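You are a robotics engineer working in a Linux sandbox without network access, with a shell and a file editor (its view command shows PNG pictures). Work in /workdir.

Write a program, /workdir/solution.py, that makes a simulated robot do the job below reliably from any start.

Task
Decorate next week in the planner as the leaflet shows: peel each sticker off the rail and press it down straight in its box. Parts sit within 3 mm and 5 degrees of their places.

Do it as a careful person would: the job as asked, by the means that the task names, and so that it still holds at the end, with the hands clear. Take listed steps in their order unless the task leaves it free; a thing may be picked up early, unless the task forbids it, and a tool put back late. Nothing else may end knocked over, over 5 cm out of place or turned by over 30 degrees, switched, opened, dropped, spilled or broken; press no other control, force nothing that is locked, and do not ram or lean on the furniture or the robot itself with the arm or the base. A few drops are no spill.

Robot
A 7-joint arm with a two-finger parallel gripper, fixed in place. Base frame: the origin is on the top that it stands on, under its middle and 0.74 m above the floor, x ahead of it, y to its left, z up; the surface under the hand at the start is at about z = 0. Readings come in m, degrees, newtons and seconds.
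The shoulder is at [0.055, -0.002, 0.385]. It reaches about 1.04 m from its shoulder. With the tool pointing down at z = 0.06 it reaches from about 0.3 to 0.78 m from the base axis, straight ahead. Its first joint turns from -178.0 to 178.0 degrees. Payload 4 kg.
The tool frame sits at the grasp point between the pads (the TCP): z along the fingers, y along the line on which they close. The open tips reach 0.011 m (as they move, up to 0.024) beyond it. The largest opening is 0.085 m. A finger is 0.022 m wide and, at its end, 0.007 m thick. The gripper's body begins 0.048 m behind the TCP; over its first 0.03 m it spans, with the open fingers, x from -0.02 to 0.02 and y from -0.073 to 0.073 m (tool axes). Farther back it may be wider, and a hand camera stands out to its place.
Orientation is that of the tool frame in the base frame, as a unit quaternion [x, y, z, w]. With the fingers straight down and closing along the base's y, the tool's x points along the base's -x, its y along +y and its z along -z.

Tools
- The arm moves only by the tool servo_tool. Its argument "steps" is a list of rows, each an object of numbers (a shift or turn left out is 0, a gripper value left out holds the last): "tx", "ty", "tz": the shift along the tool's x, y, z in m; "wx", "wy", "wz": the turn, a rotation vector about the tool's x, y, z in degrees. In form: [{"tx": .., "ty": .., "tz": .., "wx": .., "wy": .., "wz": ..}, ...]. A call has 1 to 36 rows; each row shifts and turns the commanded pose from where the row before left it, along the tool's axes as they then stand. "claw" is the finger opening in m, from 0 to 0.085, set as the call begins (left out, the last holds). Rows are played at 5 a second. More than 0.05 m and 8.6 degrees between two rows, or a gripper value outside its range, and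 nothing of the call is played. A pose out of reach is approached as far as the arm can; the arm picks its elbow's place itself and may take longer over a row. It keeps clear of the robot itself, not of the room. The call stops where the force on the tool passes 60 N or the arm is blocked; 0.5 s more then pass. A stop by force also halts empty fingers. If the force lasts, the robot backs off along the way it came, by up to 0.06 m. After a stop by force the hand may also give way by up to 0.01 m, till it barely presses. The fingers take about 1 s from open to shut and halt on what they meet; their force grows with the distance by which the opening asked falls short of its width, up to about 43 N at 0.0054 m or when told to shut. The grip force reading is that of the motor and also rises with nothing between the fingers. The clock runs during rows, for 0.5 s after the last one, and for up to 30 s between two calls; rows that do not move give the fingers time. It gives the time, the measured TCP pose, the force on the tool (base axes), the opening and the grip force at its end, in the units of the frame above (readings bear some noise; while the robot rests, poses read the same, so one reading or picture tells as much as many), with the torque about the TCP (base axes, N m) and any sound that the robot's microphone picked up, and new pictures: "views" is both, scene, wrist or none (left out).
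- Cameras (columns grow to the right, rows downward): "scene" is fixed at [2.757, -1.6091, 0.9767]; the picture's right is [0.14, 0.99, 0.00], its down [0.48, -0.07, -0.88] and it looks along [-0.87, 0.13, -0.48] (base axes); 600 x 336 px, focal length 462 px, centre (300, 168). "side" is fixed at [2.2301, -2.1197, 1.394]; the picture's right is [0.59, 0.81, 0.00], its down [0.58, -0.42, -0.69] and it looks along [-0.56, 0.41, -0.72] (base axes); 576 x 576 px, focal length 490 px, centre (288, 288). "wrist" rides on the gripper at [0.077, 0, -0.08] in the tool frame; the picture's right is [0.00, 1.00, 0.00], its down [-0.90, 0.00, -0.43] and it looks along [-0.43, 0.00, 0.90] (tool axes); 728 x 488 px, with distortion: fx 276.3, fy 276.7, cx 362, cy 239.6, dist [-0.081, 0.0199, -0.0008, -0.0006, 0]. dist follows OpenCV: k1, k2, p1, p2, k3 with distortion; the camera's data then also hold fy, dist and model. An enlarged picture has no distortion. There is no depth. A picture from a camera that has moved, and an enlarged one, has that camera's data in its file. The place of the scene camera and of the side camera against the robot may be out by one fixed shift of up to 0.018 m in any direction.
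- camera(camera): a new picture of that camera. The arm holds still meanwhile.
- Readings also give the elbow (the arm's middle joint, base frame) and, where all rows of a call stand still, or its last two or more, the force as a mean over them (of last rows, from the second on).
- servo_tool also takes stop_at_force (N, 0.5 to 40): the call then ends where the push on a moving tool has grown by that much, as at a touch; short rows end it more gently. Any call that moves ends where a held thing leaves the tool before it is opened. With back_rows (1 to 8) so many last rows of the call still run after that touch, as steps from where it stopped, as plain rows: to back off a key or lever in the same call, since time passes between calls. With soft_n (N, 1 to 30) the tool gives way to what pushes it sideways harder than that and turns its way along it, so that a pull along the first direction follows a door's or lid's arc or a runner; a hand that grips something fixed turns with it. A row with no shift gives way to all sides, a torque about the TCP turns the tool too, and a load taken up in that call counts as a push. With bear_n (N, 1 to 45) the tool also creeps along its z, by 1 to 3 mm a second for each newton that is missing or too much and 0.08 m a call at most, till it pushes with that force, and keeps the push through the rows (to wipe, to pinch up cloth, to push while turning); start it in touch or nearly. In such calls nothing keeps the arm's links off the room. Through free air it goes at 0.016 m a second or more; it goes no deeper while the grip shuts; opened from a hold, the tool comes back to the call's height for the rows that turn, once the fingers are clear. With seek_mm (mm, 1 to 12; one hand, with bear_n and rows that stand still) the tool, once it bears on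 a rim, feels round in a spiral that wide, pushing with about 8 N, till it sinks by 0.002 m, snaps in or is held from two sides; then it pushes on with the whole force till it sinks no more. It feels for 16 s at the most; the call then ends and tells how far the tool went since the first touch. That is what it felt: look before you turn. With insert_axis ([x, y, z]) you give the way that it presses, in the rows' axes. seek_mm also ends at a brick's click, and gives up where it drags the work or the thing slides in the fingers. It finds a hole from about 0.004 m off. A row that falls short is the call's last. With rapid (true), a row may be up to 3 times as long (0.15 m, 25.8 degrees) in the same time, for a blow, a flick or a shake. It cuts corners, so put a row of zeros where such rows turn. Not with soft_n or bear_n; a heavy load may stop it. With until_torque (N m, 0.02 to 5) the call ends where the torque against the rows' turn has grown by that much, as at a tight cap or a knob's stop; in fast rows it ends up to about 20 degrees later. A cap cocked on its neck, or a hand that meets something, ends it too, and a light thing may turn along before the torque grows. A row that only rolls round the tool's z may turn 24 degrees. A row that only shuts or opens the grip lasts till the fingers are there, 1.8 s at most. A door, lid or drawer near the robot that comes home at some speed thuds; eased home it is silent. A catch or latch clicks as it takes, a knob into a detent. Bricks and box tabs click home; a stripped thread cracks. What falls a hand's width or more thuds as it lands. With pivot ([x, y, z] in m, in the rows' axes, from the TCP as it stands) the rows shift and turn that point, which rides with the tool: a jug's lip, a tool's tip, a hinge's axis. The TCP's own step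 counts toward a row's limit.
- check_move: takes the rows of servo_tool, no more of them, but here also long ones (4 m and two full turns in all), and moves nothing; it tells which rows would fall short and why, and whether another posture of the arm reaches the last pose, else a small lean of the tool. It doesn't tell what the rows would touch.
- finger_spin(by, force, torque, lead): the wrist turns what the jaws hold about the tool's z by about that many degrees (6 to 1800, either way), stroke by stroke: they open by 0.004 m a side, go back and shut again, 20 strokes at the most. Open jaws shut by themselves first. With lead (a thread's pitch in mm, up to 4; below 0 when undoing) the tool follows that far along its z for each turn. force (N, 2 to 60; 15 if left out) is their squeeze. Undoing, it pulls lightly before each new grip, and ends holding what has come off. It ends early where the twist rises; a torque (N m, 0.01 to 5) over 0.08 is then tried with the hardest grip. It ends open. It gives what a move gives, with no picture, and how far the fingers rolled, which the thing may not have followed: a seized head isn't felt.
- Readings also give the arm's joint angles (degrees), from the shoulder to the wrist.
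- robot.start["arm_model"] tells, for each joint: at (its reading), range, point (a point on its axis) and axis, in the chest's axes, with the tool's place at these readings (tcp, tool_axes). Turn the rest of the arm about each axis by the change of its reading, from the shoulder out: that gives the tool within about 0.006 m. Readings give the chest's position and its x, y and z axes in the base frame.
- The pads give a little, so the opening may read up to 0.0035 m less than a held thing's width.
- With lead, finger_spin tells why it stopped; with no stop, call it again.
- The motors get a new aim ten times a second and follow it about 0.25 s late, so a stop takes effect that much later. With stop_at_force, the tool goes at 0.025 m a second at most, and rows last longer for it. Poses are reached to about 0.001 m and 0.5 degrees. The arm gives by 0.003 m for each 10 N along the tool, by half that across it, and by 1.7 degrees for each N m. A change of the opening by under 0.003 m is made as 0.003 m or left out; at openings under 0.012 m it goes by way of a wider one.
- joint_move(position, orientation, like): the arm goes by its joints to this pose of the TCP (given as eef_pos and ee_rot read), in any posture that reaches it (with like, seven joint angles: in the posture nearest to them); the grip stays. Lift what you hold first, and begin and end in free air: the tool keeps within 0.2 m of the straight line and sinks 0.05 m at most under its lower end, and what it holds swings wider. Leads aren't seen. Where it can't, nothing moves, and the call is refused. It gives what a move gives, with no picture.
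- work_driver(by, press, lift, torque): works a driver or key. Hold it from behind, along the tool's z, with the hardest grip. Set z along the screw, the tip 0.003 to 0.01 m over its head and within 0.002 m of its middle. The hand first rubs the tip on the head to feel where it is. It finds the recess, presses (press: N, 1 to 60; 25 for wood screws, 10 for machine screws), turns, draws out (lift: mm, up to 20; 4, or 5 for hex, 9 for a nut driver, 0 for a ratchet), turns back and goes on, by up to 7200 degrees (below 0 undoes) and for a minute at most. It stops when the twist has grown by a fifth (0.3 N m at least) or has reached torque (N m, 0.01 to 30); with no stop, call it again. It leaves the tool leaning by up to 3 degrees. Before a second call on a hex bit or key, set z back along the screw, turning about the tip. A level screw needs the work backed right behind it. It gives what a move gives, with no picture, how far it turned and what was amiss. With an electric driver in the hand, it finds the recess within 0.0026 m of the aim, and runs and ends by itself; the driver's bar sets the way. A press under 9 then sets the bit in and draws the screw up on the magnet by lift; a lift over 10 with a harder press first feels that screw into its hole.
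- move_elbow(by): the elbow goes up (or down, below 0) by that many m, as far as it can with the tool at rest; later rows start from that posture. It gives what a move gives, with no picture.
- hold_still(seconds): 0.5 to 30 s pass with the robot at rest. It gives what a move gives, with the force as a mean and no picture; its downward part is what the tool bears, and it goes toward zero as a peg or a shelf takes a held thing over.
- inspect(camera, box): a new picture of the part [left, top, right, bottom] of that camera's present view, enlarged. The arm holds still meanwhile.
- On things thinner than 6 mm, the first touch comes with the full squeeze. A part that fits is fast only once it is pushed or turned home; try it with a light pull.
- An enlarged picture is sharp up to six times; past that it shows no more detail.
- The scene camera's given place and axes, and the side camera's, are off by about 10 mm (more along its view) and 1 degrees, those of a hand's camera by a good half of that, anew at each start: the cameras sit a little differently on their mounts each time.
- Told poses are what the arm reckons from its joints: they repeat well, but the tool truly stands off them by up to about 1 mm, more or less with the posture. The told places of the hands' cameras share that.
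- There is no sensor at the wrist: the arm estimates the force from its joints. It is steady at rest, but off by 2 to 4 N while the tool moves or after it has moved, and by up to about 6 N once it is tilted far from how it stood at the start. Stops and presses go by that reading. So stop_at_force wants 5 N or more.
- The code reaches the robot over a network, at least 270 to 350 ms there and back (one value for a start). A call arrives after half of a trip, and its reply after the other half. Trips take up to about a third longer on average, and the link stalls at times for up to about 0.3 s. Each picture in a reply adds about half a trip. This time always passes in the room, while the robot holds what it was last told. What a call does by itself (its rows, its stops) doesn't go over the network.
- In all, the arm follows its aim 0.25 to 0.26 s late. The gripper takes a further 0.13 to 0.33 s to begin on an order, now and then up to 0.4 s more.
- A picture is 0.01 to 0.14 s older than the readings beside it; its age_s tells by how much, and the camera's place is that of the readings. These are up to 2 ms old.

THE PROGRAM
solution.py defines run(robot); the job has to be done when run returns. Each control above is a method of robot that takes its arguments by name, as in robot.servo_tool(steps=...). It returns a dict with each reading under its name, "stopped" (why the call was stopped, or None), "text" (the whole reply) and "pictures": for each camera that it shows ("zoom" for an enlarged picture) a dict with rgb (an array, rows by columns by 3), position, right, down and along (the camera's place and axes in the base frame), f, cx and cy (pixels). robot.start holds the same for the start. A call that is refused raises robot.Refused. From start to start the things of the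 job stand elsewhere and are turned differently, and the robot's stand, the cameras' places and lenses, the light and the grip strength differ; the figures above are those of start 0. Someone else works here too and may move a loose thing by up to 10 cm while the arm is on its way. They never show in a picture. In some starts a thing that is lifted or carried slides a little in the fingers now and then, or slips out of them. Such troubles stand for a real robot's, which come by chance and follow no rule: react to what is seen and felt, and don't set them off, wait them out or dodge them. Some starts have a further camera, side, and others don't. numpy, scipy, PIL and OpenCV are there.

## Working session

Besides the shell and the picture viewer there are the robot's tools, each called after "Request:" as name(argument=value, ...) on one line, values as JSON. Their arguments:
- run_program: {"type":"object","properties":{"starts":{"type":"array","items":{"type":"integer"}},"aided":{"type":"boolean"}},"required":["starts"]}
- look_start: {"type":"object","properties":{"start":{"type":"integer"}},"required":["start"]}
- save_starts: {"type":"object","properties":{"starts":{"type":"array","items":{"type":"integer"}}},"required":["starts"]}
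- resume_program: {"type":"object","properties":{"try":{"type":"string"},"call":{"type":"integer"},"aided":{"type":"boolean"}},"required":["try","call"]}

Start 0 reads:
time: 0.0
eef_pos: [0.2749, -0.4786, 0.2869]
ee_rot: [0.0, 1.0, 0.0, 0.0]
wrist_force: [0.0, 0.0, 0.0]
moment: [0.0, 0.0, 0.0]
finger_gap: 0.0852
gripper_force: 0.1
joint angles: [-63.8, 34.8, 3.7, 80.5, -2.3, 64.9, -112.2]
elbow: [0.161, -0.218, 0.73]
chest position: [0.0001, -0.0001, 0.3848]
chest axes: [[1.0, 0.0, 0.0], [0.0, 1.0, 0.0], [0.0, 0.0, 1.0]]
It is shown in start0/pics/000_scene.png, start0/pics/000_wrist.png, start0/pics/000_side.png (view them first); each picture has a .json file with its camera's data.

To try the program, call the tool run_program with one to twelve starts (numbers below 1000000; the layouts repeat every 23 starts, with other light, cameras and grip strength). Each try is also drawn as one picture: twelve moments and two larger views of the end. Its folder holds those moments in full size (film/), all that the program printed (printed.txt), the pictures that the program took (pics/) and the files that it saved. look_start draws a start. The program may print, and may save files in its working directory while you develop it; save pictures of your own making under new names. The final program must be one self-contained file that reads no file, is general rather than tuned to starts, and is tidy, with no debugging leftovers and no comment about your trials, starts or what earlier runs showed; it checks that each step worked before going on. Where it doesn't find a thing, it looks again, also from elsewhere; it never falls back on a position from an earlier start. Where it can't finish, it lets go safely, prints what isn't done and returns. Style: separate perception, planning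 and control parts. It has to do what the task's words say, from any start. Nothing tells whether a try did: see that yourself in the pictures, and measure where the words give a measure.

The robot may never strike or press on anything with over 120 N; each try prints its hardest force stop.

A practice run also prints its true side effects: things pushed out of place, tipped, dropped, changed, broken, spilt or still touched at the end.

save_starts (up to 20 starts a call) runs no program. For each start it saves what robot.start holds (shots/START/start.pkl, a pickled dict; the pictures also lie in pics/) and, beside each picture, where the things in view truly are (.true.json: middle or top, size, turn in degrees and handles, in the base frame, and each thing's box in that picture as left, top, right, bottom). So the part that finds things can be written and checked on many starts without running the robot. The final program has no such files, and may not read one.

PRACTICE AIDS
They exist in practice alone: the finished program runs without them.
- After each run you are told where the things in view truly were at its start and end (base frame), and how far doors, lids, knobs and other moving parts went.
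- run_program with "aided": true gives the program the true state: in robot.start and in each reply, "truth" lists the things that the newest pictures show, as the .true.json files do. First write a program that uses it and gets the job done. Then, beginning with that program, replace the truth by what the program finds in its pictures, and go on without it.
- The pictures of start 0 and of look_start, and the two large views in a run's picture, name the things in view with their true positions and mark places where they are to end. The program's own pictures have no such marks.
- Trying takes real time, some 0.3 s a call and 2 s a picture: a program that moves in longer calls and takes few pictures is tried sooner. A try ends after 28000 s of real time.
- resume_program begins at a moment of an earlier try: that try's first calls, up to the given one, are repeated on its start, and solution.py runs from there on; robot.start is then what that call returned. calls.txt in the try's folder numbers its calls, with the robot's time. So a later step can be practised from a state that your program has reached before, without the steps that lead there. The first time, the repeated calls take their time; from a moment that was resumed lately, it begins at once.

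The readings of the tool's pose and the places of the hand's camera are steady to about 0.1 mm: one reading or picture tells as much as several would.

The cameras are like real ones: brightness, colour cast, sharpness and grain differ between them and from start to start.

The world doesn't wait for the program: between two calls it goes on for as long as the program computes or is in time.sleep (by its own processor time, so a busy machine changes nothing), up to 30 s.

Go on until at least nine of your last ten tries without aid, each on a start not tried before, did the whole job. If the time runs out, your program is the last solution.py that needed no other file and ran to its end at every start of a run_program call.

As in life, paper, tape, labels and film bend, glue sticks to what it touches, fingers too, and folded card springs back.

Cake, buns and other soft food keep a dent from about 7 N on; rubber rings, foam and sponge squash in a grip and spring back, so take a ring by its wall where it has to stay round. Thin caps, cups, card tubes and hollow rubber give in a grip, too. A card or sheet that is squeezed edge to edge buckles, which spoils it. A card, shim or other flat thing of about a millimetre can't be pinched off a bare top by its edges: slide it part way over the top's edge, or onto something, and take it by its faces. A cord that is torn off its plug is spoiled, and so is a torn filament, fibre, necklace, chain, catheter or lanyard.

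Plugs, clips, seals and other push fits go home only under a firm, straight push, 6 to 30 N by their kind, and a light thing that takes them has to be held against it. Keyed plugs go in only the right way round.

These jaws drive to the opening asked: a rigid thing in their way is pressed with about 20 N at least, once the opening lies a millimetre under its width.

```bash
cd /workdir; ls -laR . | head -50; cat start0/pics/*.json; nproc; free -g; python3 -c "import cv2, numpy, scipy; print(cv2.__version__, numpy.__version__, scipy.__version__)"
```

```text
.:
total 16
drwxr-xr-x  4 agent agent 4096 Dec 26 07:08 .
drwxr-xr-x 22 root  root  4096 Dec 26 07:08 ..
drwxr-xr-x  2 agent agent 4096 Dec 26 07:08 pics
drwxr-xr-x  3 agent agent 4096 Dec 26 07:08 start0

./pics:
total 8
drwxr-xr-x 2 agent agent 4096 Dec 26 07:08 .
drwxr-xr-x 4 agent agent 4096 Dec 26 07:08 ..

./start0:
total 12
drwxr-xr-x 3 agent agent 4096 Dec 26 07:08 .
drwxr-xr-x 4 agent agent 4096 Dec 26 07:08 ..
drwxr-xr-x 2 agent agent 4096 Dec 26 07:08 pics

./start0/pics:
total 1332
drwxr-xr-x 2 agent agent   4096 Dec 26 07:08 .
drwxr-xr-x 3 agent agent   4096 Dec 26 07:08 ..
-rw-r--r-- 1 agent agent    197 Jan  1  1970 000_scene.json
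-rw-r--r-- 1 agent agent 335424 Jan  1  1970 000_scene.png
-rw-r--r-- 1 agent agent    197 Jan  1  1970 000_side.json
-rw-r--r-- 1 agent agent 541430 Jan  1  1970 000_side.png
-rw-r--r-- 1 agent agent    273 Jan  1  1970 000_wrist.json
-rw-r--r-- 1 agent agent 462276 Jan  1  1970 000_wrist.png
{"position": [2.757, -1.6091, 0.9767], "right": [0.1429, 0.9897, 0.0], "down": [0.4754, -0.0687, -0.8771], "along": [-0.8681, 0.1254, -0.4803], "f": 461.6, "cx": 300.0, "cy": 168.0, "age_s": 0.087}{"position": [2.2301, -2.1197, 1.394], "right": [0.5888, 0.8083, 0.0], "down": [0.5823, -0.4242, -0.6935], "along": [-0.5606, 0.4083, -0.7204], "f": 490.1, "cx": 288.0, "cy": 288.0, "age_s": 0.102}{"position": [0.1968, -0.4784, 0.3678], "right": [0.0002, 1.0, 0.0], "down": [0.9024, -0.0002, 0.4308], "along": [0.4308, -0.0001, -0.9024], "f": 276.3, "cx": 362.0, "cy": 239.6, "fy": 276.7, "dist": [-0.081, 0.0199, -0.0008, -0.0006, 0], "model": "radial", "age_s": 0.086}2
               total        used        free      shared  buff/cache   available
Mem:               3           0           3           0           0           3
Swap:              0           0           0
4.12.0 2.3.5 1.16.1
```

View /workdir/start0/pics/000_scene.png

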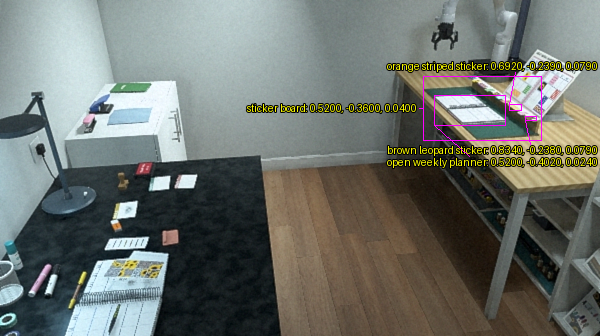

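View /workdir/start0/pics/000_wrist.png

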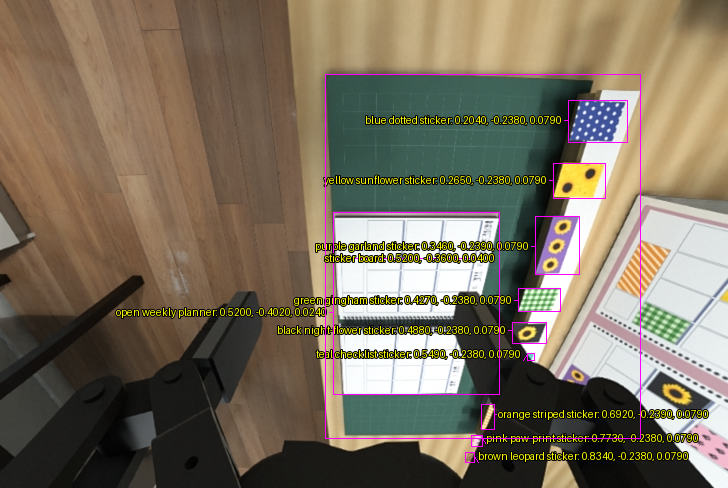

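View /workdir/start0/pics/000_side.png

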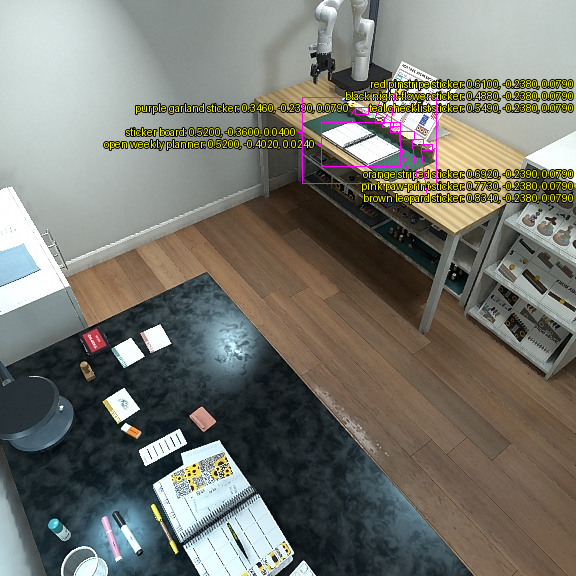

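Request:
save_starts(starts=[0,1,2,3,4,5,6,7,8,9,10,11])

```text
shots/0: start.pkl, pics/000_scene.true.json, pics/000_wrist.true.json, pics/000_side.true.json
shots/1: start.pkl, pics/000_scene.true.json, pics/000_wrist.true.json, pics/000_side.true.json
shots/2: start.pkl, pics/000_scene.true.json, pics/000_wrist.true.json, pics/000_side.true.json
shots/3: start.pkl, pics/000_scene.true.json, pics/000_wrist.true.json, pics/000_side.true.json
shots/4: start.pkl, pics/000_scene.true.json, pics/000_wrist.true.json, pics/000_side.true.json
shots/5: start.pkl, pics/000_scene.true.json, pics/000_wrist.true.json, pics/000_side.true.json
shots/6: start.pkl, pics/000_scene.true.json, pics/000_wrist.true.json, pics/000_side.true.json
shots/7: start.pkl, pics/000_scene.true.json, pics/000_wrist.true.json, pics/000_side.true.json
shots/8: start.pkl, pics/000_scene.true.json, pics/000_wrist.true.json, pics/000_side.true.json
shots/9: start.pkl, pics/000_scene.true.json, pics/000_wrist.true.json, pics/000_side.true.json
shots/10: start.pkl, pics/000_scene.true.json, pics/000_wrist.true.json, pics/000_side.true.json
shots/11: start.pkl, pics/000_scene.true.json, pics/000_wrist.true.json, pics/000_side.true.json
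```

Request:
look_start(start=1)

```text
time: 0.0
eef_pos: [0.4238, 0.3414, 0.2665]
ee_rot: [0.0, 1.0, 0.001, 0.001]
wrist_force: [0.0, 0.0, 0.0]
moment: [0.0, 0.0, 0.0]
finger_gap: 0.0852
gripper_force: 0.1
joint angles: [38.7, 33.3, -6.9, 87.9, 4.4, 58.9, 133.3]
elbow: [0.2431, 0.1401, 0.7369]
chest position: [-0.0, -0.0001, 0.3848]
chest axes: [[1.0, 0.0, 0.0], [0.0, 1.0, 0.0], [0.0, 0.0, 1.0]]
pictures: runs/002_start1/pics/000_scene.png, runs/002_start1/pics/000_wrist.png, runs/002_start1/pics/000_side.png
```

```bash
cd /workdir; cat shots/0/pics/000_wrist.true.json; echo; cat shots/0/pics/000_side.true.json | head -c 3000; python3 -c "
import pickle
s=pickle.load(open('shots/0/start.pkl','rb'))
for k,v in s.items():
    if k=='pictures':
        for c,p in v.items(): print(c,{a:(b if a!='rgb' else b.shape) for a,b in p.items()})
    else: print(k,v)
"
```

```text
{"time_s": 0.0, "things": [{"name": "blue dotted sticker", "centre": [0.204, -0.238, 0.079], "size": [0.038, 0.048, 0.0], "yaw": 0.0, "tilt": 0, "foot_top_z": [0.079, 0.079], "box": [568, 100, 627, 142]}, {"name": "yellow sunflower sticker", "centre": [0.265, -0.238, 0.079], "size": [0.038, 0.048, 0.0], "yaw": 0.0, "tilt": 0, "foot_top_z": [0.079, 0.079], "box": [553, 163, 605, 198]}, {"name": "purple garland sticker", "centre": [0.346, -0.239, 0.079], "size": [0.078, 0.032, 0.0], "yaw": 0.0, "tilt": 0, "foot_top_z": [0.079, 0.079], "box": [535, 216, 579, 274]}, {"name": "green gingham sticker", "centre": [0.427, -0.238, 0.079], "size": [0.038, 0.048, 0.0], "yaw": 0.0, "tilt": 0, "foot_top_z": [0.079, 0.079], "box": [518, 288, 560, 311]}, {"name": "black night-flower sticker", "centre": [0.488, -0.238, 0.079], "size": [0.038, 0.048, 0.0], "yaw": 0.0, "tilt": 0, "foot_top_z": [0.079, 0.079], "box": [512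, 322, 546, 343]}, {"name": "teal checklist sticker", "centre": [0.549, -0.238, 0.079], "size": [0.038, 0.048, 0.0], "yaw": 0.0, "tilt": 0, "foot_top_z": [0.079, 0.079], "box": [527, 353, 534, 360]}, {"name": "red pinstripe sticker", "centre": [0.61, -0.238, 0.079], "size": [0.038, 0.048, 0.0], "yaw": 0.0, "tilt": 0, "foot_top_z": [0.079, 0.079]}, {"name": "orange striped sticker", "centre": [0.692, -0.239, 0.079], "size": [0.078, 0.032, 0.0], "yaw": 0.0, "tilt": 0, "foot_top_z": [0.079, 0.079], "box": [481, 404, 494, 429]}, {"name": "pink paw-print sticker", "centre": [0.773, -0.238, 0.079], "size": [0.038, 0.048, 0.0], "yaw": 0.0, "tilt": 0, "foot_top_z": [0.079, 0.079], "box": [471, 435, 482, 446]}, {"name": "brown leopard sticker", "centre": [0.834, -0.238, 0.079], "size": [0.038, 0.048, 0.0], "yaw": 0.0, "tilt": 0, "foot_top_z": [0.079, 0.079], "box": [465, 452, 474, 462]}, {"name": "open weekly planner", "centre": [0.52, -0.402, 0.024], "size": [0.384, 0.232, 0.029], "yaw": 0.0, "tilt": 0, "foot_top_z": [0.009, 0.038], "box": [333, 212, 499, 394]}, {"name": "sticker board", "centre": [0.52, -0.36, 0.04], "size": [0.72, 0.32, 0.079], "yaw": 0.0, "tilt": 0, "foot_top_z": [0.0, 0.079], "box": [325, 74, 640, 438]}]}
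{"time_s": 0.0, "things": [{"name": "blue dotted sticker", "centre": [0.204, -0.238, 0.079], "size": [0.038, 0.048, 0.0], "yaw": 0.0, "tilt": 0, "foot_top_z": [0.079, 0.079]}, {"name": "yellow sunflower sticker", "centre": [0.265, -0.238, 0.079], "size": [0.038, 0.048, 0.0], "yaw": 0.0, "tilt": 0, "foot_top_z": [0.079, 0.079]}, {"name": "purple garland sticker", "centre": [0.346, -0.239, 0.079], "size": [0.078, 0.032, 0.0], "yaw": 0.0, "tilt": 0, "foot_top_z": [0.079, 0.079], "box": [355, 107, 368, 114]}, {"name": "green gingham sticker", "centre": [0.427, -0.238, 0.079], "size": [0.038, 0.048, 0.0], "yaw": 0.0, "tilt": 0, "foot_top_z": [0.079, 0.079]}, {"name": "black night-flower sticker", "centre": [0.488, -0.238, 0.079], "size": [0.038, 0.048, 0.0], "yaw": 0.0, "tilt": 0, "foot_top_z": [0.079, 0.079], "box": [375, 117, 384, 123]}, {"name": "teal checklist sticker", "centre": [0.549, -0.238, 0.079], "size": [0.038, 0.048, 0.0], "yaw": 0.0, "tilt": 0, "foot_top_z": [0.079, 0.079], "box": [382, 122, 393, 127]}, {"name": "red pinstripe sticker", "centre": [0.61, -0.238, 0.079], "size": [0.038, 0.048, 0.0], "yaw": 0.0, "tilt": 0, "foot_top_z": [0.079, 0.079], "box": [390, 126, 400, 132]}, {"name": "orange striped sticker", "centre": [0.692, -0.239, 0.079], "size": [0.078, 0.032, 0.0], "yaw": 0.0, "tilt": 0, "foot_top_z": [0.079, 0.079], "box": [399, 131, 414, 139]}, {"name": "pink paw-print sticker", "centre": [0.773, -0.238, 0.079], "size": [0.038, 0.048, 0.0], "yaw": 0.0, "tilt": 0, "foot_top_z": [0.079, 0.079], "box": [412, 139, 423, 145]}, {"name": "brown leopard sticker", "centre": [0.834, -0.238, 0.079], "size": [0.038, 0.048, 0.0], "yaw": 0.0, "tilt": 0, "foot_top_z": [0.079, 0.079], "box": [421, 144, 432, 150]}, {"name": "open weekly planner", "centre": [0.52, -0.402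, 0.024], "size": [0.384, 0.232, 0.029], "yaw": 0.0, "tilt": 0, "foot_top_z": [0.009, 0.038], "box": [321, 122, 400, 166]}, {"name": "sticker board", "centre": [0.52, -0.36, 0.04], "size": [0.72, 0.32, 0.079], "yaw": 0.0, "tilt": 0, "foot_top_z": [0.0, 0.079], "box": [302, 97, 436, 183]}]}stopped None
text time: 0.0
eef_pos: [0.2749, -0.4786, 0.2869]
ee_rot: [0.0, 1.0, 0.0, 0.0]
wrist_force: [0.0, 0.0, 0.0]
moment: [0.0, 0.0, 0.0]
finger_gap: 0.0852
gripper_force: 0.1
joint angles: [-63.8, 34.8, 3.7, 80.5, -2.3, 64.9, -112.2]
elbow: [0.161, -0.218, 0.73]
chest position: [0.0001, -0.0001, 0.3848]
chest axes: [[1.0, 0.0, 0.0], [0.0, 1.0, 0.0], [0.0, 0.0, 1.0]]
time 0.0
eef_pos [0.2749, -0.4786, 0.2869]
ee_rot [0.0, 1.0, 0.0, 0.0]
wrist_force [0.0, 0.0, 0.0]
moment [0.0, 0.0, 0.0]
finger_gap 0.0852
gripper_force 0.1
joint angles [-63.8, 34.8, 3.7, 80.5, -2.3, 64.9, -112.2]
elbow [0.161, -0.218, 0.73]
chest position [0.0001, -0.0001, 0.3848]
chest axes [[1.0, 0.0, 0.0], [0.0, 1.0, 0.0], [0.0, 0.0, 1.0]]
scene {'position': array([ 2.757 , -1.6091,  0.9767]), 'right': array([0.1429, 0.9897, 0.    ]), 'down': array([ 0.4754, -0.0687, -0.8771]), 'along': array([-0.8681,  0.1254, -0.4803]), 'f': 461.6, 'cx': 300.0, 'cy': 168.0, 'age_s': 0.087, 'rgb': (336, 600, 3)}
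wrist {'position': array([ 0.1968, -0.4784,  0.3678]), 'right': array([2.e-04, 1.e+00, 0.e+00]), 'down': array([ 9.024e-01, -2.000e-04,  4.308e-01]), 'along': array([ 4.308e-01, -1.000e-04, -9.024e-01]), 'f': 276.3, 'cx': 362.0, 'cy': 239.6, 'fy': 276.7, 'dist': array([-0.081 ,  0.0199, -0.0008, -0.0006,  0.    ]), 'model': 'radial', 'age_s': 0.086, 'rgb': (488, 728, 3)}
side {'position': array([ 2.2301, -2.1197,  1.394 ]), 'right': array([0.5888, 0.8083, 0.    ]), 'down': array([ 0.5823, -0.4242, -0.6935]), 'along': array([-0.5606,  0.4083, -0.7204]), 'f': 490.1, 'cx': 288.0, 'cy': 288.0, 'age_s': 0.102, 'rgb': (576, 576, 3)}
arm_model {'at': [-63.77, 34.76, 3.7, 80.46, -2.34, 64.87, -112.18], 'range': [[-175.0, 175.0], [-126.0, 126.0], [-175.0, 175.0], [2.0, 145.0], [-175.0, 175.0], [-117.0, 117.0], [-175.0, 175.0]], 'point': [[0.06, 0.0, -0.1283], [0.0552, -0.0024, 0.0], [0.1025, -0.1128, 0.1729], [0.1613, -0.2179, 0.3455], [0.2384, -0.39, 0.2567], [0.2748, -0.4788, 0.2117], [0.275, -0.4787, 0.0442]], 'axis': [[0.0, 0.0, 1.0], [0.8971, 0.4419, 0.0], [-0.2519, 0.5114, -0.8216], [0.9186, 0.3935, -0.0368], [-0.342, 0.8382, 0.4249], [0.9259, 0.3777, 0.0002], [-0.0001, -0.0003, 1.0]], 'slides': [False, False, False, False, False, False, False], 'tcp': [0.275, -0.4786, -0.0978], 'tool_axes': [[-1.0, -0.0002, -0.0001], [-0.0002, 1.0, 0.0003], [0.0001, 0.0003, -1.0]]}
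```

View /workdir/runs/002_start1/pics/000_wrist.png

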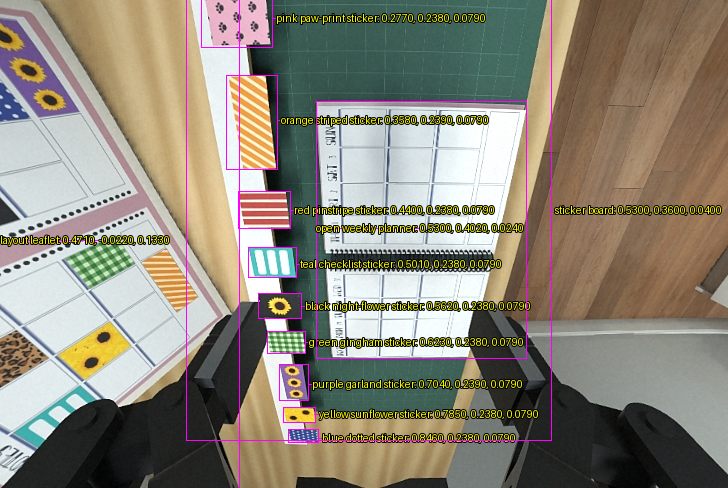

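View /workdir/runs/002_start1/pics/000_side.png

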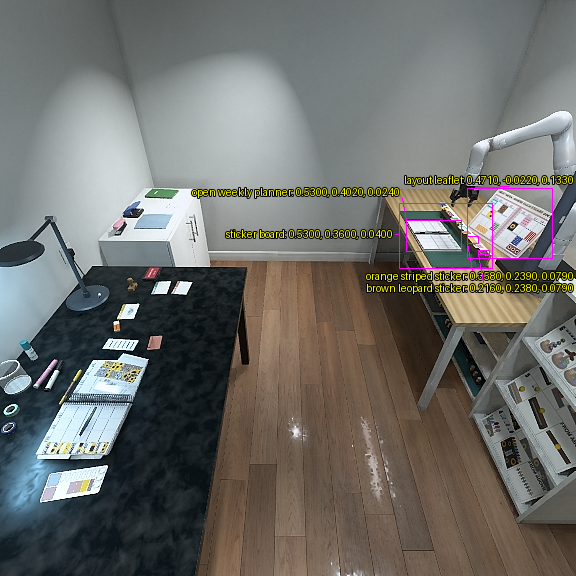

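Request:
save_starts(starts=[12,13,14,15,16,17,18,19,20,21,22,23,24])

```text
shots/12: start.pkl, pics/000_scene.true.json, pics/000_wrist.true.json, pics/000_side.true.json
shots/13: start.pkl, pics/000_scene.true.json, pics/000_wrist.true.json, pics/000_side.true.json
shots/14: start.pkl, pics/000_scene.true.json, pics/000_wrist.true.json, pics/000_side.true.json
shots/15: start.pkl, pics/000_scene.true.json, pics/000_wrist.true.json, pics/000_side.true.json
shots/16: start.pkl, pics/000_scene.true.json, pics/000_wrist.true.json, pics/000_side.true.json
shots/17: start.pkl, pics/000_scene.true.json, pics/000_wrist.true.json, pics/000_side.true.json
shots/18: start.pkl, pics/000_scene.true.json, pics/000_wrist.true.json, pics/000_side.true.json
shots/19: start.pkl, pics/000_scene.true.json, pics/000_wrist.true.json, pics/000_side.true.json
shots/20: start.pkl, pics/000_scene.true.json, pics/000_wrist.true.json, pics/000_side.true.json
shots/21: start.pkl, pics/000_scene.true.json, pics/000_wrist.true.json, pics/000_side.true.json
shots/22: start.pkl, pics/000_scene.true.json, pics/000_wrist.true.json, pics/000_side.true.json
shots/23: start.pkl, pics/000_scene.true.json, pics/000_wrist.true.json, pics/000_side.true.json
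start 24: the simulator could not run this start; take another
```

```bash
cd /workdir; cat > tab.py <<'E'
import pickle,json,glob,os
for s in range(25):
    st=pickle.load(open(f'shots/{s}/start.pkl','rb'))
    th={}
    for f in glob.glob(f'shots/{s}/pics/*.true.json'):
        for t in json.load(open(f))['things']: th[t['name']]=t
    print('==',s,st['eef_pos'],st['ee_rot'],st['joint angles'],list(st['pictures']) if 'pictures' in st else [k for k in ('scene','side','wrist') if k in st], st['chest position'])
    for n,t in th.items():
        if 'sticker' not in n or 'board' in n: print('   ',n,t['centre'],t['size'],t['yaw'],t['tilt'],t['foot_top_z'])
    ss=sorted([(t['centre'],n,t['yaw']) for n,t in th.items() if 'sticker' in n and 'board' not in n])
    print('   ',[(n.split()[0],c[0],c[1],y) for c,n,y in ss])
E
python3 tab.py
```

```text
== 0 [0.2749, -0.4786, 0.2869] [0.0, 1.0, 0.0, 0.0] [-63.8, 34.8, 3.7, 80.5, -2.3, 64.9, -112.2] ['scene', 'wrist', 'side'] [0.0001, -0.0001, 0.3848]
    open weekly planner [0.52, -0.402, 0.024] [0.384, 0.232, 0.029] 0.0 0 [0.009, 0.038]
    sticker board [0.52, -0.36, 0.04] [0.72, 0.32, 0.079] 0.0 0 [0.0, 0.079]
    [('blue', 0.204, -0.238, 0.0), ('yellow', 0.265, -0.238, 0.0), ('purple', 0.346, -0.239, 0.0), ('green', 0.427, -0.238, 0.0), ('black', 0.488, -0.238, 0.0), ('teal', 0.549, -0.238, 0.0), ('red', 0.61, -0.238, 0.0), ('orange', 0.692, -0.239, 0.0), ('pink', 0.773, -0.238, 0.0), ('brown', 0.834, -0.238, 0.0)]
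== 1 [0.4238, 0.3414, 0.2665] [0.0, 1.0, 0.001, 0.001] [38.7, 33.3, -6.9, 87.9, 4.4, 58.9, 133.3] ['scene', 'wrist', 'side'] [-0.0, -0.0001, 0.3848]
    sticker board [0.53, 0.36, 0.04] [0.72, 0.32, 0.079] -180.0 0 [0.0, 0.079]
    open weekly planner [0.53, 0.402, 0.024] [0.384, 0.232, 0.029] -180.0 0 [0.009, 0.038]
    layout leaflet [0.471, -0.022, 0.133] [0.42, 0.193, 0.265] -163.0 0 [0.0, 0.265]
    [('brown', 0.216, 0.238, -180.0), ('pink', 0.277, 0.238, -180.0), ('orange', 0.358, 0.239, -180.0), ('red', 0.44, 0.238, -180.0), ('teal', 0.501, 0.238, -180.0), ('black', 0.562, 0.238, -180.0), ('green', 0.623, 0.238, -180.0), ('purple', 0.704, 0.239, -180.0), ('yellow', 0.785, 0.238, -180.0), ('blue', 0.846, 0.238, -180.0)]
== 2 [0.474, 0.2659, 0.3567] [0.0, 1.0, 0.0, 0.0] [20.9, 28.5, -18.8, 79.6, 9.2, 73.3, 139.8] ['scene', 'wrist', 'side'] [-0.0001, -0.0001, 0.385]
    open weekly planner [0.334, 0.402, 0.024] [0.384, 0.232, 0.029] 45.0 0 [0.009, 0.038]
    sticker board [0.304, 0.431, 0.04] [0.72, 0.32, 0.079] 45.0 0 [0.0, 0.079]
    [('yellow', 0.038, 0.337, 45.0), ('purple', 0.096, 0.394, 45.0), ('green', 0.152, 0.452, 45.0), ('black', 0.196, 0.495, 45.0), ('teal', 0.239, 0.538, 45.0), ('red', 0.282, 0.582, 45.0), ('orange', 0.34, 0.638, 45.0), ('pink', 0.397, 0.696, 45.0), ('brown', 0.44, 0.74, 45.0)]
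== 3 [0.3557, 0.3862, 0.3089] [0.0, 1.0, 0.0, 0.0] [47.3, 29.2, -7.8, 86.4, 4.2, 64.7, 124.0] ['scene', 'wrist', 'side'] [-0.0001, -0.0001, 0.3849]
    open weekly planner [0.53, 0.402, 0.024] [0.384, 0.232, 0.029] -180.0 0 [0.009, 0.038]
    sticker board [0.53, 0.36, 0.04] [0.72, 0.32, 0.079] -180.0 0 [0.0, 0.079]
    layout leaflet [0.479, 0.057, 0.133] [0.42, 0.193, 0.265] 175.0 0 [0.0, 0.265]
    [('brown', 0.216, 0.238, -180.0), ('pink', 0.277, 0.238, -180.0), ('orange', 0.358, 0.239, -180.0), ('red', 0.44, 0.238, -180.0), ('teal', 0.501, 0.238, -180.0), ('black', 0.562, 0.238, -180.0), ('green', 0.623, 0.238, -180.0), ('purple', 0.704, 0.239, -180.0), ('yellow', 0.785, 0.238, -180.0), ('blue', 0.846, 0.238, -180.0)]
== 4 [0.2504, 0.4818, 0.2731] [0.001, 1.0, 0.0, -0.001] [65.4, 35.1, -4.8, 82.9, 3.0, 62.2, 109.2] ['scene', 'wrist', 'side'] [0.0, 0.0002, 0.3847]
    layout leaflet [0.392, 0.42, 0.133] [0.42, 0.193, 0.265] 31.0 0 [0.0, 0.265]
    [('blue', 0.348, 0.011, 45.0), ('yellow', 0.391, 0.054, 45.0), ('purple', 0.449, 0.111, 45.0), ('green', 0.506, 0.169, 45.0), ('black', 0.549, 0.212, 45.0), ('teal', 0.592, 0.256, 45.0), ('red', 0.635, 0.299, 45.0), ('orange', 0.694, 0.355, 45.0), ('pink', 0.75, 0.414, 45.0), ('brown', 0.793, 0.457, 45.0)]
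== 5 [0.5213, -0.1227, 0.2946] [0.001, 1.0, -0.001, 0.0] [12.7, 33.0, 44.0, 91.1, -24.5, 65.8, -143.2] ['scene', 'wrist', 'side'] [-0.0001, -0.0, 0.3848]
    layout leaflet [0.543, -0.003, 0.133] [0.42, 0.193, 0.265] -3.0 0 [0.0, 0.265]
    sticker board [0.52, -0.31, 0.04] [0.72, 0.32, 0.079] 0.0 0 [0.0, 0.079]
    open weekly planner [0.52, -0.352, 0.024] [0.384, 0.232, 0.029] 0.0 0 [0.009, 0.038]
    [('blue', 0.204, -0.188, 0.0), ('yellow', 0.265, -0.188, 0.0), ('purple', 0.346, -0.19, 0.0), ('green', 0.427, -0.188, 0.0), ('black', 0.488, -0.188, 0.0), ('teal', 0.549, -0.188, 0.0), ('red', 0.61, -0.188, 0.0), ('orange', 0.692, -0.19, 0.0), ('pink', 0.773, -0.188, 0.0), ('brown', 0.834, -0.188, 0.0)]
== 6 [0.486, -0.2427, 0.3077] [0.0, 1.0, 0.0, 0.001] [-14.7, 30.2, 23.8, 86.7, -12.9, 65.8, -139.0] ['scene', 'wrist', 'side'] [0.0, -0.0, 0.3847]
    sticker board [0.42, -0.36, 0.04] [0.72, 0.32, 0.079] 0.0 0 [0.0, 0.079]
    open weekly planner [0.42, -0.402, 0.024] [0.384, 0.232, 0.029] 0.0 0 [0.009, 0.038]
    layout leaflet [0.462, 0.019, 0.133] [0.42, 0.193, 0.265] 12.0 0 [0.0, 0.265]
    [('blue', 0.104, -0.238, 0.0), ('yellow', 0.165, -0.238, 0.0), ('purple', 0.246, -0.24, 0.0), ('green', 0.327, -0.238, 0.0), ('black', 0.388, -0.238, 0.0), ('teal', 0.449, -0.238, 0.0), ('red', 0.51, -0.238, 0.0), ('orange', 0.592, -0.24, 0.0), ('pink', 0.673, -0.238, 0.0), ('brown', 0.734, -0.238, 0.0)]
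== 7 [0.5186, 0.1617, 0.3124] [0.0, 1.0, 0.0, 0.0] [-6.9, 35.7, -44.1, 85.2, 25.6, 69.6, 139.2] ['scene', 'wrist', 'side'] [-0.0001, 0.0002, 0.3846]
    layout leaflet [0.648, -0.019, 0.133] [0.42, 0.193, 0.265] -160.0 0 [0.0, 0.265]
    sticker board [0.53, 0.36, 0.04] [0.72, 0.32, 0.079] -180.0 0 [0.0, 0.079]
    open weekly planner [0.53, 0.402, 0.024] [0.384, 0.232, 0.029] -180.0 0 [0.009, 0.038]
    [('brown', 0.216, 0.238, -180.0), ('pink', 0.277, 0.238, -180.0), ('orange', 0.358, 0.239, -180.0), ('red', 0.44, 0.238, -180.0), ('teal', 0.501, 0.238, -180.0), ('black', 0.562, 0.238, -180.0), ('green', 0.623, 0.238, -180.0), ('purple', 0.704, 0.239, -180.0), ('yellow', 0.785, 0.238, -180.0), ('blue', 0.846, 0.238, -180.0)]
== 8 [0.4514, 0.0888, 0.3489] [0.0, 1.0, 0.0, 0.0] [-28.6, 27.0, -60.2, 97.3, 24.8, 70.2, 142.5] ['scene', 'wrist', 'side'] [0.0001, -0.0, 0.3847]
    layout leaflet [0.581, 0.055, 0.133] [0.42, 0.193, 0.265] -175.0 0 [0.0, 0.265]
    sticker board [0.53, 0.36, 0.04] [0.72, 0.32, 0.079] -180.0 0 [0.0, 0.079]
    [('brown', 0.216, 0.238, -180.0), ('pink', 0.277, 0.238, -180.0), ('orange', 0.358, 0.239, -180.0), ('red', 0.44, 0.238, -180.0), ('teal', 0.501, 0.238, -180.0), ('black', 0.562, 0.238, -180.0), ('green', 0.623, 0.238, -180.0), ('purple', 0.704, 0.239, -180.0), ('yellow', 0.785, 0.238, -180.0), ('blue', 0.846, 0.238, -180.0)]
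== 9 [0.3058, 0.3986, 0.341] [0.0, 1.0, 0.0, 0.0] [55.2, 24.9, -4.5, 86.9, 2.0, 68.2, 120.0] ['scene', 'wrist', 'side'] [0.0001, 0.0001, 0.385]
    open weekly planner [0.53, 0.402, 0.024] [0.384, 0.232, 0.029] -180.0 0 [0.009, 0.038]
    sticker board [0.53, 0.36, 0.04] [0.72, 0.32, 0.079] -180.0 0 [0.0, 0.079]
    [('brown', 0.216, 0.238, -180.0), ('pink', 0.277, 0.238, -180.0), ('orange', 0.358, 0.239, -180.0), ('red', 0.44, 0.238, -180.0), ('teal', 0.501, 0.238, -180.0), ('black', 0.562, 0.238, -180.0), ('green', 0.623, 0.238, -180.0), ('purple', 0.704, 0.239, -180.0), ('yellow', 0.785, 0.238, -180.0), ('blue', 0.846, 0.238, -180.0)]
== 10 [0.5406, 0.0566, 0.2808] [0.0, 1.0, 0.001, 0.001] [-27.5, 45.1, -61.9, 88.6, 41.3, 71.4, 139.1] ['scene', 'wrist', 'side'] [0.0001, 0.0002, 0.3848]
    layout leaflet [0.43, 0.08, 0.133] [0.42, 0.193, 0.265] 14.0 0 [0.0, 0.265]
    sticker board [0.52, -0.31, 0.04] [0.72, 0.32, 0.079] 0.0 0 [0.0, 0.079]
    [('purple', 0.346, -0.19, 0.0), ('green', 0.427, -0.188, 0.0), ('black', 0.488, -0.188, 0.0), ('teal', 0.549, -0.188, 0.0), ('red', 0.61, -0.188, 0.0), ('orange', 0.692, -0.19, 0.0), ('pink', 0.773, -0.188, 0.0), ('brown', 0.834, -0.188, 0.0)]
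== 11 [0.4533, -0.1494, 0.3566] [0.0, 1.0, 0.0, 0.001] [14.0, 22.1, 49.2, 95.6, -17.6, 70.4, -140.9] ['scene', 'wrist', 'side'] [-0.0, -0.0, 0.3849]
    layout leaflet [0.452, 0.014, 0.133] [0.42, 0.193, 0.265] -17.0 0 [0.0, 0.265]
    sticker board [0.47, -0.36, 0.04] [0.72, 0.32, 0.079] 0.0 0 [0.0, 0.079]
    open weekly planner [0.47, -0.402, 0.024] [0.384, 0.232, 0.029] 0.0 0 [0.009, 0.038]
    [('purple', 0.296, -0.24, 0.0), ('green', 0.377, -0.238, 0.0), ('black', 0.438, -0.238, 0.0), ('teal', 0.499, -0.238, 0.0), ('red', 0.56, -0.238, 0.0), ('orange', 0.642, -0.24, 0.0), ('pink', 0.723, -0.238, 0.0), ('brown', 0.784, -0.238, 0.0)]
== 12 [0.3159, -0.3173, 0.2842] [0.001, 1.0, 0.0, 0.0] [-48.7, 21.2, 3.5, 104.5, -1.6, 54.4, -127.2] ['scene', 'wrist', 'side'] [0.0, 0.0001, 0.3848]
    open weekly planner [0.57, -0.352, 0.024] [0.384, 0.232, 0.029] 0.0 0 [0.009, 0.038]
    sticker board [0.57, -0.31, 0.04] [0.72, 0.32, 0.079] 0.0 0 [0.0, 0.079]
    layout leaflet [0.487, 0.051, 0.133] [0.42, 0.193, 0.265] -4.0 0 [0.0, 0.265]
    [('blue', 0.254, -0.188, 0.0), ('yellow', 0.315, -0.188, 0.0), ('purple', 0.396, -0.19, 0.0), ('green', 0.477, -0.188, 0.0), ('black', 0.538, -0.188, 0.0), ('teal', 0.599, -0.188, 0.0), ('red', 0.66, -0.188, 0.0), ('orange', 0.742, -0.19, 0.0), ('pink', 0.823, -0.188, 0.0), ('brown', 0.884, -0.189, 0.0)]
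== 13 [0.5209, -0.1557, 0.2614] [0.0, 1.0, 0.0, 0.0] [6.6, 36.0, 40.8, 92.1, -25.9, 61.6, -138.7] ['scene', 'wrist', 'side'] [0.0, -0.0001, 0.3848]
    layout leaflet [0.489, 0.054, 0.133] [0.42, 0.193, 0.265] 4.0 0 [0.0, 0.265]
    sticker board [0.57, -0.31, 0.04] [0.72, 0.32, 0.079] 0.0 0 [0.0, 0.079]
    open weekly planner [0.57, -0.352, 0.024] [0.384, 0.232, 0.029] 0.0 0 [0.009, 0.038]
    [('purple', 0.396, -0.19, 0.0), ('green', 0.477, -0.188, 0.0), ('black', 0.538, -0.188, 0.0), ('teal', 0.599, -0.188, 0.0), ('red', 0.66, -0.188, 0.0), ('orange', 0.742, -0.19, 0.0), ('pink', 0.823, -0.188, 0.0), ('brown', 0.884, -0.189, 0.0)]
== 14 [0.4995, -0.2144, 0.357] [-0.002, 1.0, 0.0, 0.0] [-6.4, 28.4, 31.7, 81.6, -15.1, 74.2, -140.7] ['scene', 'wrist', 'side'] [-0.0002, 0.0, 0.3848]
    sticker board [0.629, -0.12, 0.04] [0.72, 0.32, 0.079] 135.0 0 [0.0, 0.079]
    layout leaflet [0.418, -0.451, 0.133] [0.42, 0.193, 0.265] 147.0 0 [0.0, 0.265]
    open weekly planner [0.659, -0.09, 0.024] [0.384, 0.232, 0.029] 135.0 0 [0.009, 0.038]
    [('brown', 0.321, 0.016, 135.0), ('pink', 0.364, -0.027, 135.0), ('orange', 0.423, -0.084, 135.0), ('red', 0.479, -0.142, 135.0), ('teal', 0.522, -0.185, 135.0), ('black', 0.566, -0.228, 135.0), ('green', 0.609, -0.272, 135.0), ('purple', 0.667, -0.328, 135.0), ('yellow', 0.724, -0.386, 135.0), ('blue', 0.767, -0.43, 135.0)]
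== 15 [0.5379, -0.0768, 0.2962] [0.0, 1.0, 0.0, 0.0] [22.7, 36.4, 53.0, 89.8, -30.5, 69.2, -144.0] ['scene', 'wrist', 'side'] [0.0002, -0.0001, 0.3848]
    layout leaflet [0.654, -0.028, 0.133] [0.42, 0.193, 0.265] 165.0 0 [0.0, 0.265]
    [('brown', 0.216, 0.238, -180.0), ('pink', 0.277, 0.238, -180.0), ('orange', 0.358, 0.239, -180.0), ('red', 0.44, 0.238, -180.0), ('teal', 0.501, 0.238, -180.0), ('black', 0.562, 0.238, -180.0), ('green', 0.623, 0.238, -180.0), ('purple', 0.704, 0.239, -180.0), ('yellow', 0.785, 0.238, -180.0), ('blue', 0.846, 0.238, -180.0)]
== 16 [0.373, 0.3528, 0.2576] [0.0, 1.0, 0.0, 0.0] [42.4, 31.1, -9.0, 94.1, 5.6, 55.3, 126.7] ['scene', 'wrist', 'side'] [0.0002, -0.0001, 0.3849]
    layout leaflet [0.4, 0.465, 0.133] [0.42, 0.193, 0.265] -12.0 0 [0.0, 0.265]
    sticker board [0.52, 0.09, 0.04] [0.72, 0.32, 0.079] 0.0 0 [0.0, 0.079]
    open weekly planner [0.52, 0.048, 0.024] [0.384, 0.232, 0.029] 0.0 0 [0.009, 0.038]
    [('blue', 0.204, 0.212, 0.0), ('yellow', 0.265, 0.212, 0.0), ('purple', 0.346, 0.21, 0.0), ('green', 0.428, 0.212, 0.0), ('black', 0.489, 0.212, 0.0), ('teal', 0.55, 0.212, 0.0), ('red', 0.611, 0.212, 0.0), ('orange', 0.692, 0.21, 0.0), ('pink', 0.773, 0.212, 0.0), ('brown', 0.834, 0.212, 0.0)]
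== 17 [0.4972, 0.1135, 0.3031] [-0.001, 1.0, 0.0, -0.001] [-15.8, 33.1, -47.5, 93.1, 26.2, 65.7, 142.0] ['scene', 'wrist', 'side'] [0.0, 0.0001, 0.3849]
    sticker board [0.658, 0.149, 0.04] [0.72, 0.32, 0.079] 45.0 0 [0.0, 0.079]
    open weekly planner [0.687, 0.119, 0.024] [0.384, 0.232, 0.029] 45.0 0 [0.009, 0.038]
    layout leaflet [0.408, 0.415, 0.133] [0.42, 0.193, 0.265] 35.0 0 [0.0, 0.265]
    [('blue', 0.348, 0.011, 45.0), ('yellow', 0.391, 0.054, 45.0), ('purple', 0.449, 0.111, 45.0), ('green', 0.506, 0.169, 45.0), ('black', 0.549, 0.212, 45.0), ('teal', 0.592, 0.256, 45.0), ('red', 0.635, 0.299, 45.0), ('orange', 0.694, 0.355, 45.0), ('pink', 0.75, 0.414, 45.0), ('brown', 0.793, 0.457, 45.0)]
== 18 [-0.0882, 0.4733, 0.2674] [-0.001, 1.0, 0.001, -0.001] [99.3, 33.4, -12.5, 88.3, 8.0, 59.1, 66.1] ['scene', 'wrist', 'side'] [-0.0, -0.0001, 0.3849]
    layout leaflet [0.105, 0.652, 0.133] [0.42, 0.193, 0.265] 48.0 0 [0.0, 0.265]
    sticker board [0.304, 0.431, 0.04] [0.72, 0.32, 0.079] 45.0 0 [0.0, 0.079]
    [('blue', -0.006, 0.294, 45.0), ('yellow', 0.038, 0.337, 45.0), ('purple', 0.096, 0.394, 45.0), ('green', 0.152, 0.452, 45.0), ('black', 0.196, 0.495, 45.0), ('teal', 0.239, 0.538, 45.0), ('red', 0.282, 0.582, 45.0), ('orange', 0.34, 0.638, 45.0), ('pink', 0.397, 0.696, 45.0), ('brown', 0.44, 0.74, 45.0)]
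== 19 [0.4516, 0.1947, 0.2828] [0.0, 1.0, 0.0, 0.0] [3.9, 28.7, -32.6, 98.1, 17.6, 58.4, 137.3] ['scene', 'wrist', 'side'] [-0.0001, -0.0001, 0.3851]
    open weekly planner [0.452, 0.52, 0.024] [0.384, 0.232, 0.029] 90.0 0 [0.009, 0.038]
    sticker board [0.41, 0.52, 0.04] [0.72, 0.32, 0.079] 90.0 0 [0.0, 0.079]
    [('blue', 0.288, 0.204, 90.0), ('yellow', 0.288, 0.265, 90.0), ('green', 0.288, 0.427, 90.0), ('black', 0.288, 0.488, 90.0), ('teal', 0.288, 0.549, 90.0), ('red', 0.288, 0.61, 90.0), ('pink', 0.288, 0.773, 90.0), ('brown', 0.288, 0.834, 90.0), ('purple', 0.289, 0.346, 90.0), ('orange', 0.289, 0.692, 90.0)]
== 20 [0.4488, -0.2671, 0.3568] [0.001, 1.0, 0.0, 0.0] [-22.5, 24.7, 18.3, 84.9, -7.9, 71.6, -138.4] ['scene', 'wrist', 'side'] [0.0001, 0.0001, 0.3848]
    sticker board [0.52, -0.31, 0.04] [0.72, 0.32, 0.079] 0.0 0 [0.0, 0.079]
    open weekly planner [0.52, -0.352, 0.024] [0.384, 0.232, 0.029] 0.0 0 [0.009, 0.038]
    layout leaflet [0.612, 0.029, 0.133] [0.42, 0.193, 0.265] 12.0 0 [0.0, 0.265]
    [('yellow', 0.265, -0.188, 0.0), ('purple', 0.346, -0.19, 0.0), ('green', 0.427, -0.188, 0.0), ('black', 0.488, -0.188, 0.0), ('teal', 0.549, -0.188, 0.0), ('red', 0.61, -0.188, 0.0), ('orange', 0.692, -0.19, 0.0), ('pink', 0.773, -0.188, 0.0), ('brown', 0.834, -0.188, 0.0)]
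== 21 [0.4612, -0.2616, 0.3563] [0.001, 1.0, 0.0, -0.001] [-15.3, 26.6, 28.0, 83.7, -12.6, 72.9, -135.6] ['scene', 'wrist', 'side'] [-0.0002, -0.0, 0.3848]
    sticker board [0.52, -0.31, 0.04] [0.72, 0.32, 0.079] 0.0 0 [0.0, 0.079]
    open weekly planner [0.52, -0.352, 0.024] [0.384, 0.232, 0.029] 0.0 0 [0.009, 0.038]
    [('yellow', 0.265, -0.188, 0.0), ('purple', 0.346, -0.19, 0.0), ('green', 0.427, -0.188, 0.0), ('black', 0.488, -0.188, 0.0), ('teal', 0.549, -0.188, 0.0), ('red', 0.61, -0.188, 0.0), ('orange', 0.692, -0.19, 0.0), ('pink', 0.773, -0.188, 0.0), ('brown', 0.834, -0.188, 0.0)]
== 22 [0.487, -0.2407, 0.3565] [0.0, 1.0, 0.0, 0.0] [-12.7, 28.0, 26.9, 81.3, -12.7, 73.8, -139.5] ['scene', 'wrist', 'side'] [-0.0, -0.0001, 0.385]
    layout leaflet [0.449, -0.482, 0.133] [0.42, 0.193, 0.265] 148.0 0 [0.0, 0.265]
    sticker board [0.629, -0.12, 0.04] [0.72, 0.32, 0.079] 135.0 0 [0.0, 0.079]
    open weekly planner [0.659, -0.09, 0.024] [0.384, 0.232, 0.029] 135.0 0 [0.009, 0.038]
    [('brown', 0.321, 0.016, 135.0), ('pink', 0.364, -0.027, 135.0), ('orange', 0.423, -0.084, 135.0), ('red', 0.479, -0.142, 135.0), ('teal', 0.522, -0.185, 135.0), ('black', 0.566, -0.228, 135.0), ('green', 0.609, -0.272, 135.0), ('purple', 0.667, -0.328, 135.0), ('yellow', 0.724, -0.386, 135.0), ('blue', 0.767, -0.43, 135.0)]
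== 23 [0.4121, -0.2952, 0.2656] [0.0, 1.0, 0.0, 0.0] [-34.5, 28.5, 8.3, 96.4, -4.8, 55.4, -135.5] ['scene', 'wrist', 'side'] [0.0001, 0.0001, 0.3848]
    sticker board [0.52, -0.36, 0.04] [0.72, 0.32, 0.079] 0.0 0 [0.0, 0.079]
    open weekly planner [0.52, -0.402, 0.024] [0.384, 0.232, 0.029] 0.0 0 [0.009, 0.038]
    layout leaflet [0.517, 0.005, 0.133] [0.42, 0.193, 0.265] -4.0 0 [0.0, 0.265]
    [('blue', 0.204, -0.238, 0.0), ('yellow', 0.265, -0.238, 0.0), ('purple', 0.346, -0.239, 0.0), ('green', 0.427, -0.238, 0.0), ('black', 0.488, -0.238, 0.0), ('teal', 0.549, -0.238, 0.0), ('red', 0.61, -0.238, 0.0), ('orange', 0.692, -0.239, 0.0), ('pink', 0.773, -0.238, 0.0), ('brown', 0.834, -0.238, 0.0)]Traceback (most recent call last):
  File "/workdir/tab.py", line 3, in <module>
    st=pickle.load(open(f'shots/{s}/start.pkl','rb'))
                   ~~~~^^^^^^^^^^^^^^^^^^^^^^^^^^^^^
FileNotFoundError: [Errno 2] No such file or directory: 'shots/24/start.pkl'
```

```bash
cd /workdir; python3 -c "
import pickle,numpy as np,cv2
ims=[]
for s in range(24):
    st=pickle.load(open(f'shots/{s}/start.pkl','rb'))
    im=st['wrist']['rgb'][:,:,::-1].copy()
    cv2.putText(im,str(s),(10,40),0,1.2,(0,0,255),3)
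    ims.append(im)
for k in range(4):
    a=ims[6*k:6*k+6]
    cv2.imwrite(f'pics/m{k}.png',np.vstack([np.hstack(a[0:2]),np.hstack(a[2:4]),np.hstack(a[4:6])]))
"; ls shots/0/pics
```

```text
000_scene.json
000_scene.png
000_scene.true.json
000_side.json
000_side.png
000_side.true.json
000_wrist.json
000_wrist.png
000_wrist.true.jsonTraceback (most recent call last):
  File "<string>", line 6, in <module>
    im=st['wrist']['rgb'][:,:,::-1].copy()
       ~~^^^^^^^^^
KeyError: 'wrist'
```

View /workdir/pics/m0.png

```text
The path /workdir/pics/m0.png does not exist. Please provide a valid path.
```

View /workdir/pics/m2.png

```text
The path /workdir/pics/m2.png does not exist. Please provide a valid path.
```

```bash
cd /workdir; python3 -c "
import pickle,numpy as np,cv2
ims=[]
for s in range(24):
    st=pickle.load(open(f'shots/{s}/start.pkl','rb'))
    im=st['pictures']['wrist']['rgb'][:,:,::-1].copy()
    print(s,im.shape,{k:v for k,v in st['pictures']['wrist'].items() if k in('f','fy','cx','cy','dist')})
    cv2.putText(im,str(s),(10,40),0,1.2,(0,0,255),3)
    ims.append(im)
for k in range(4):
    a=ims[6*k:6*k+6]
    cv2.imwrite(f'pics/m{k}.png',np.vstack([np.hstack(a[0:2]),np.hstack(a[2:4]),np.hstack(a[4:6])]))
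"; ls shots/0/pics
```

```text
0 (488, 728, 3) {'f': 276.3, 'cx': 362.0, 'cy': 239.6, 'fy': 276.7, 'dist': array([-0.081 ,  0.0199, -0.0008, -0.0006,  0.    ])}
1 (488, 728, 3) {'f': 276.3, 'cx': 362.0, 'cy': 239.6, 'fy': 276.7, 'dist': array([-0.081 ,  0.0199, -0.0008, -0.0006,  0.    ])}
2 (488, 728, 3) {'f': 276.3, 'cx': 362.0, 'cy': 239.6, 'fy': 276.7, 'dist': array([-0.081 ,  0.0199, -0.0008, -0.0006,  0.    ])}
3 (488, 728, 3) {'f': 276.3, 'cx': 362.0, 'cy': 239.6, 'fy': 276.7, 'dist': array([-0.081 ,  0.0199, -0.0008, -0.0006,  0.    ])}
4 (488, 728, 3) {'f': 276.3, 'cx': 362.0, 'cy': 239.6, 'fy': 276.7, 'dist': array([-0.081 ,  0.0199, -0.0008, -0.0006,  0.    ])}
5 (488, 728, 3) {'f': 276.3, 'cx': 362.0, 'cy': 239.6, 'fy': 276.7, 'dist': array([-0.081 ,  0.0199, -0.0008, -0.0006,  0.    ])}
6 (488, 728, 3) {'f': 276.3, 'cx': 362.0, 'cy': 239.6, 'fy': 276.7, 'dist': array([-0.081 ,  0.0199, -0.0008, -0.0006,  0.    ])}
7 (488, 728, 3) {'f': 276.3, 'cx': 362.0, 'cy': 239.6, 'fy': 276.7, 'dist': array([-0.081 ,  0.0199, -0.0008, -0.0006,  0.    ])}
8 (488, 728, 3) {'f': 276.3, 'cx': 362.0, 'cy': 239.6, 'fy': 276.7, 'dist': array([-0.081 ,  0.0199, -0.0008, -0.0006,  0.    ])}
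9 (488, 728, 3) {'f': 276.3, 'cx': 362.0, 'cy': 239.6, 'fy': 276.7, 'dist': array([-0.081 ,  0.0199, -0.0008, -0.0006,  0.    ])}
10 (488, 728, 3) {'f': 276.3, 'cx': 362.0, 'cy': 239.6, 'fy': 276.7, 'dist': array([-0.081 ,  0.0199, -0.0008, -0.0006,  0.    ])}
11 (488, 728, 3) {'f': 276.3, 'cx': 362.0, 'cy': 239.6, 'fy': 276.7, 'dist': array([-0.081 ,  0.0199, -0.0008, -0.0006,  0.    ])}
12 (488, 728, 3) {'f': 276.3, 'cx': 362.0, 'cy': 239.6, 'fy': 276.7, 'dist': array([-0.081 ,  0.0199, -0.0008, -0.0006,  0.    ])}
13 (488, 728, 3) {'f': 276.3, 'cx': 362.0, 'cy': 239.6, 'fy': 276.7, 'dist': array([-0.081 ,  0.0199, -0.0008, -0.0006,  0.    ])}
14 (488, 728, 3) {'f': 276.3, 'cx': 362.0, 'cy': 239.6, 'fy': 276.7, 'dist': array([-0.081 ,  0.0199, -0.0008, -0.0006,  0.    ])}
15 (488, 728, 3) {'f': 276.3, 'cx': 362.0, 'cy': 239.6, 'fy': 276.7, 'dist': array([-0.081 ,  0.0199, -0.0008, -0.0006,  0.    ])}
16 (488, 728, 3) {'f': 276.3, 'cx': 362.0, 'cy': 239.6, 'fy': 276.7, 'dist': array([-0.081 ,  0.0199, -0.0008, -0.0006,  0.    ])}
17 (488, 728, 3) {'f': 276.3, 'cx': 362.0, 'cy': 239.6, 'fy': 276.7, 'dist': array([-0.081 ,  0.0199, -0.0008, -0.0006,  0.    ])}
18 (488, 728, 3) {'f': 276.3, 'cx': 362.0, 'cy': 239.6, 'fy': 276.7, 'dist': array([-0.081 ,  0.0199, -0.0008, -0.0006,  0.    ])}
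19 (488, 728, 3) {'f': 276.3, 'cx': 362.0, 'cy': 239.6, 'fy': 276.7, 'dist': array([-0.081 ,  0.0199, -0.0008, -0.0006,  0.    ])}
20 (488, 728, 3) {'f': 276.3, 'cx': 362.0, 'cy': 239.6, 'fy': 276.7, 'dist': array([-0.081 ,  0.0199, -0.0008, -0.0006,  0.    ])}
21 (488, 728, 3) {'f': 276.3, 'cx': 362.0, 'cy': 239.6, 'fy': 276.7, 'dist': array([-0.081 ,  0.0199, -0.0008, -0.0006,  0.    ])}
22 (488, 728, 3) {'f': 276.3, 'cx': 362.0, 'cy': 239.6, 'fy': 276.7, 'dist': array([-0.081 ,  0.0199, -0.0008, -0.0006,  0.    ])}
23 (488, 728, 3) {'f': 276.3, 'cx': 362.0, 'cy': 239.6, 'fy': 276.7, 'dist': array([-0.081 ,  0.0199, -0.0008, -0.0006,  0.    ])}
000_scene.json
000_scene.png
000_scene.true.json
000_side.json
000_side.png
000_side.true.json
000_wrist.json
000_wrist.png
000_wrist.true.json
```

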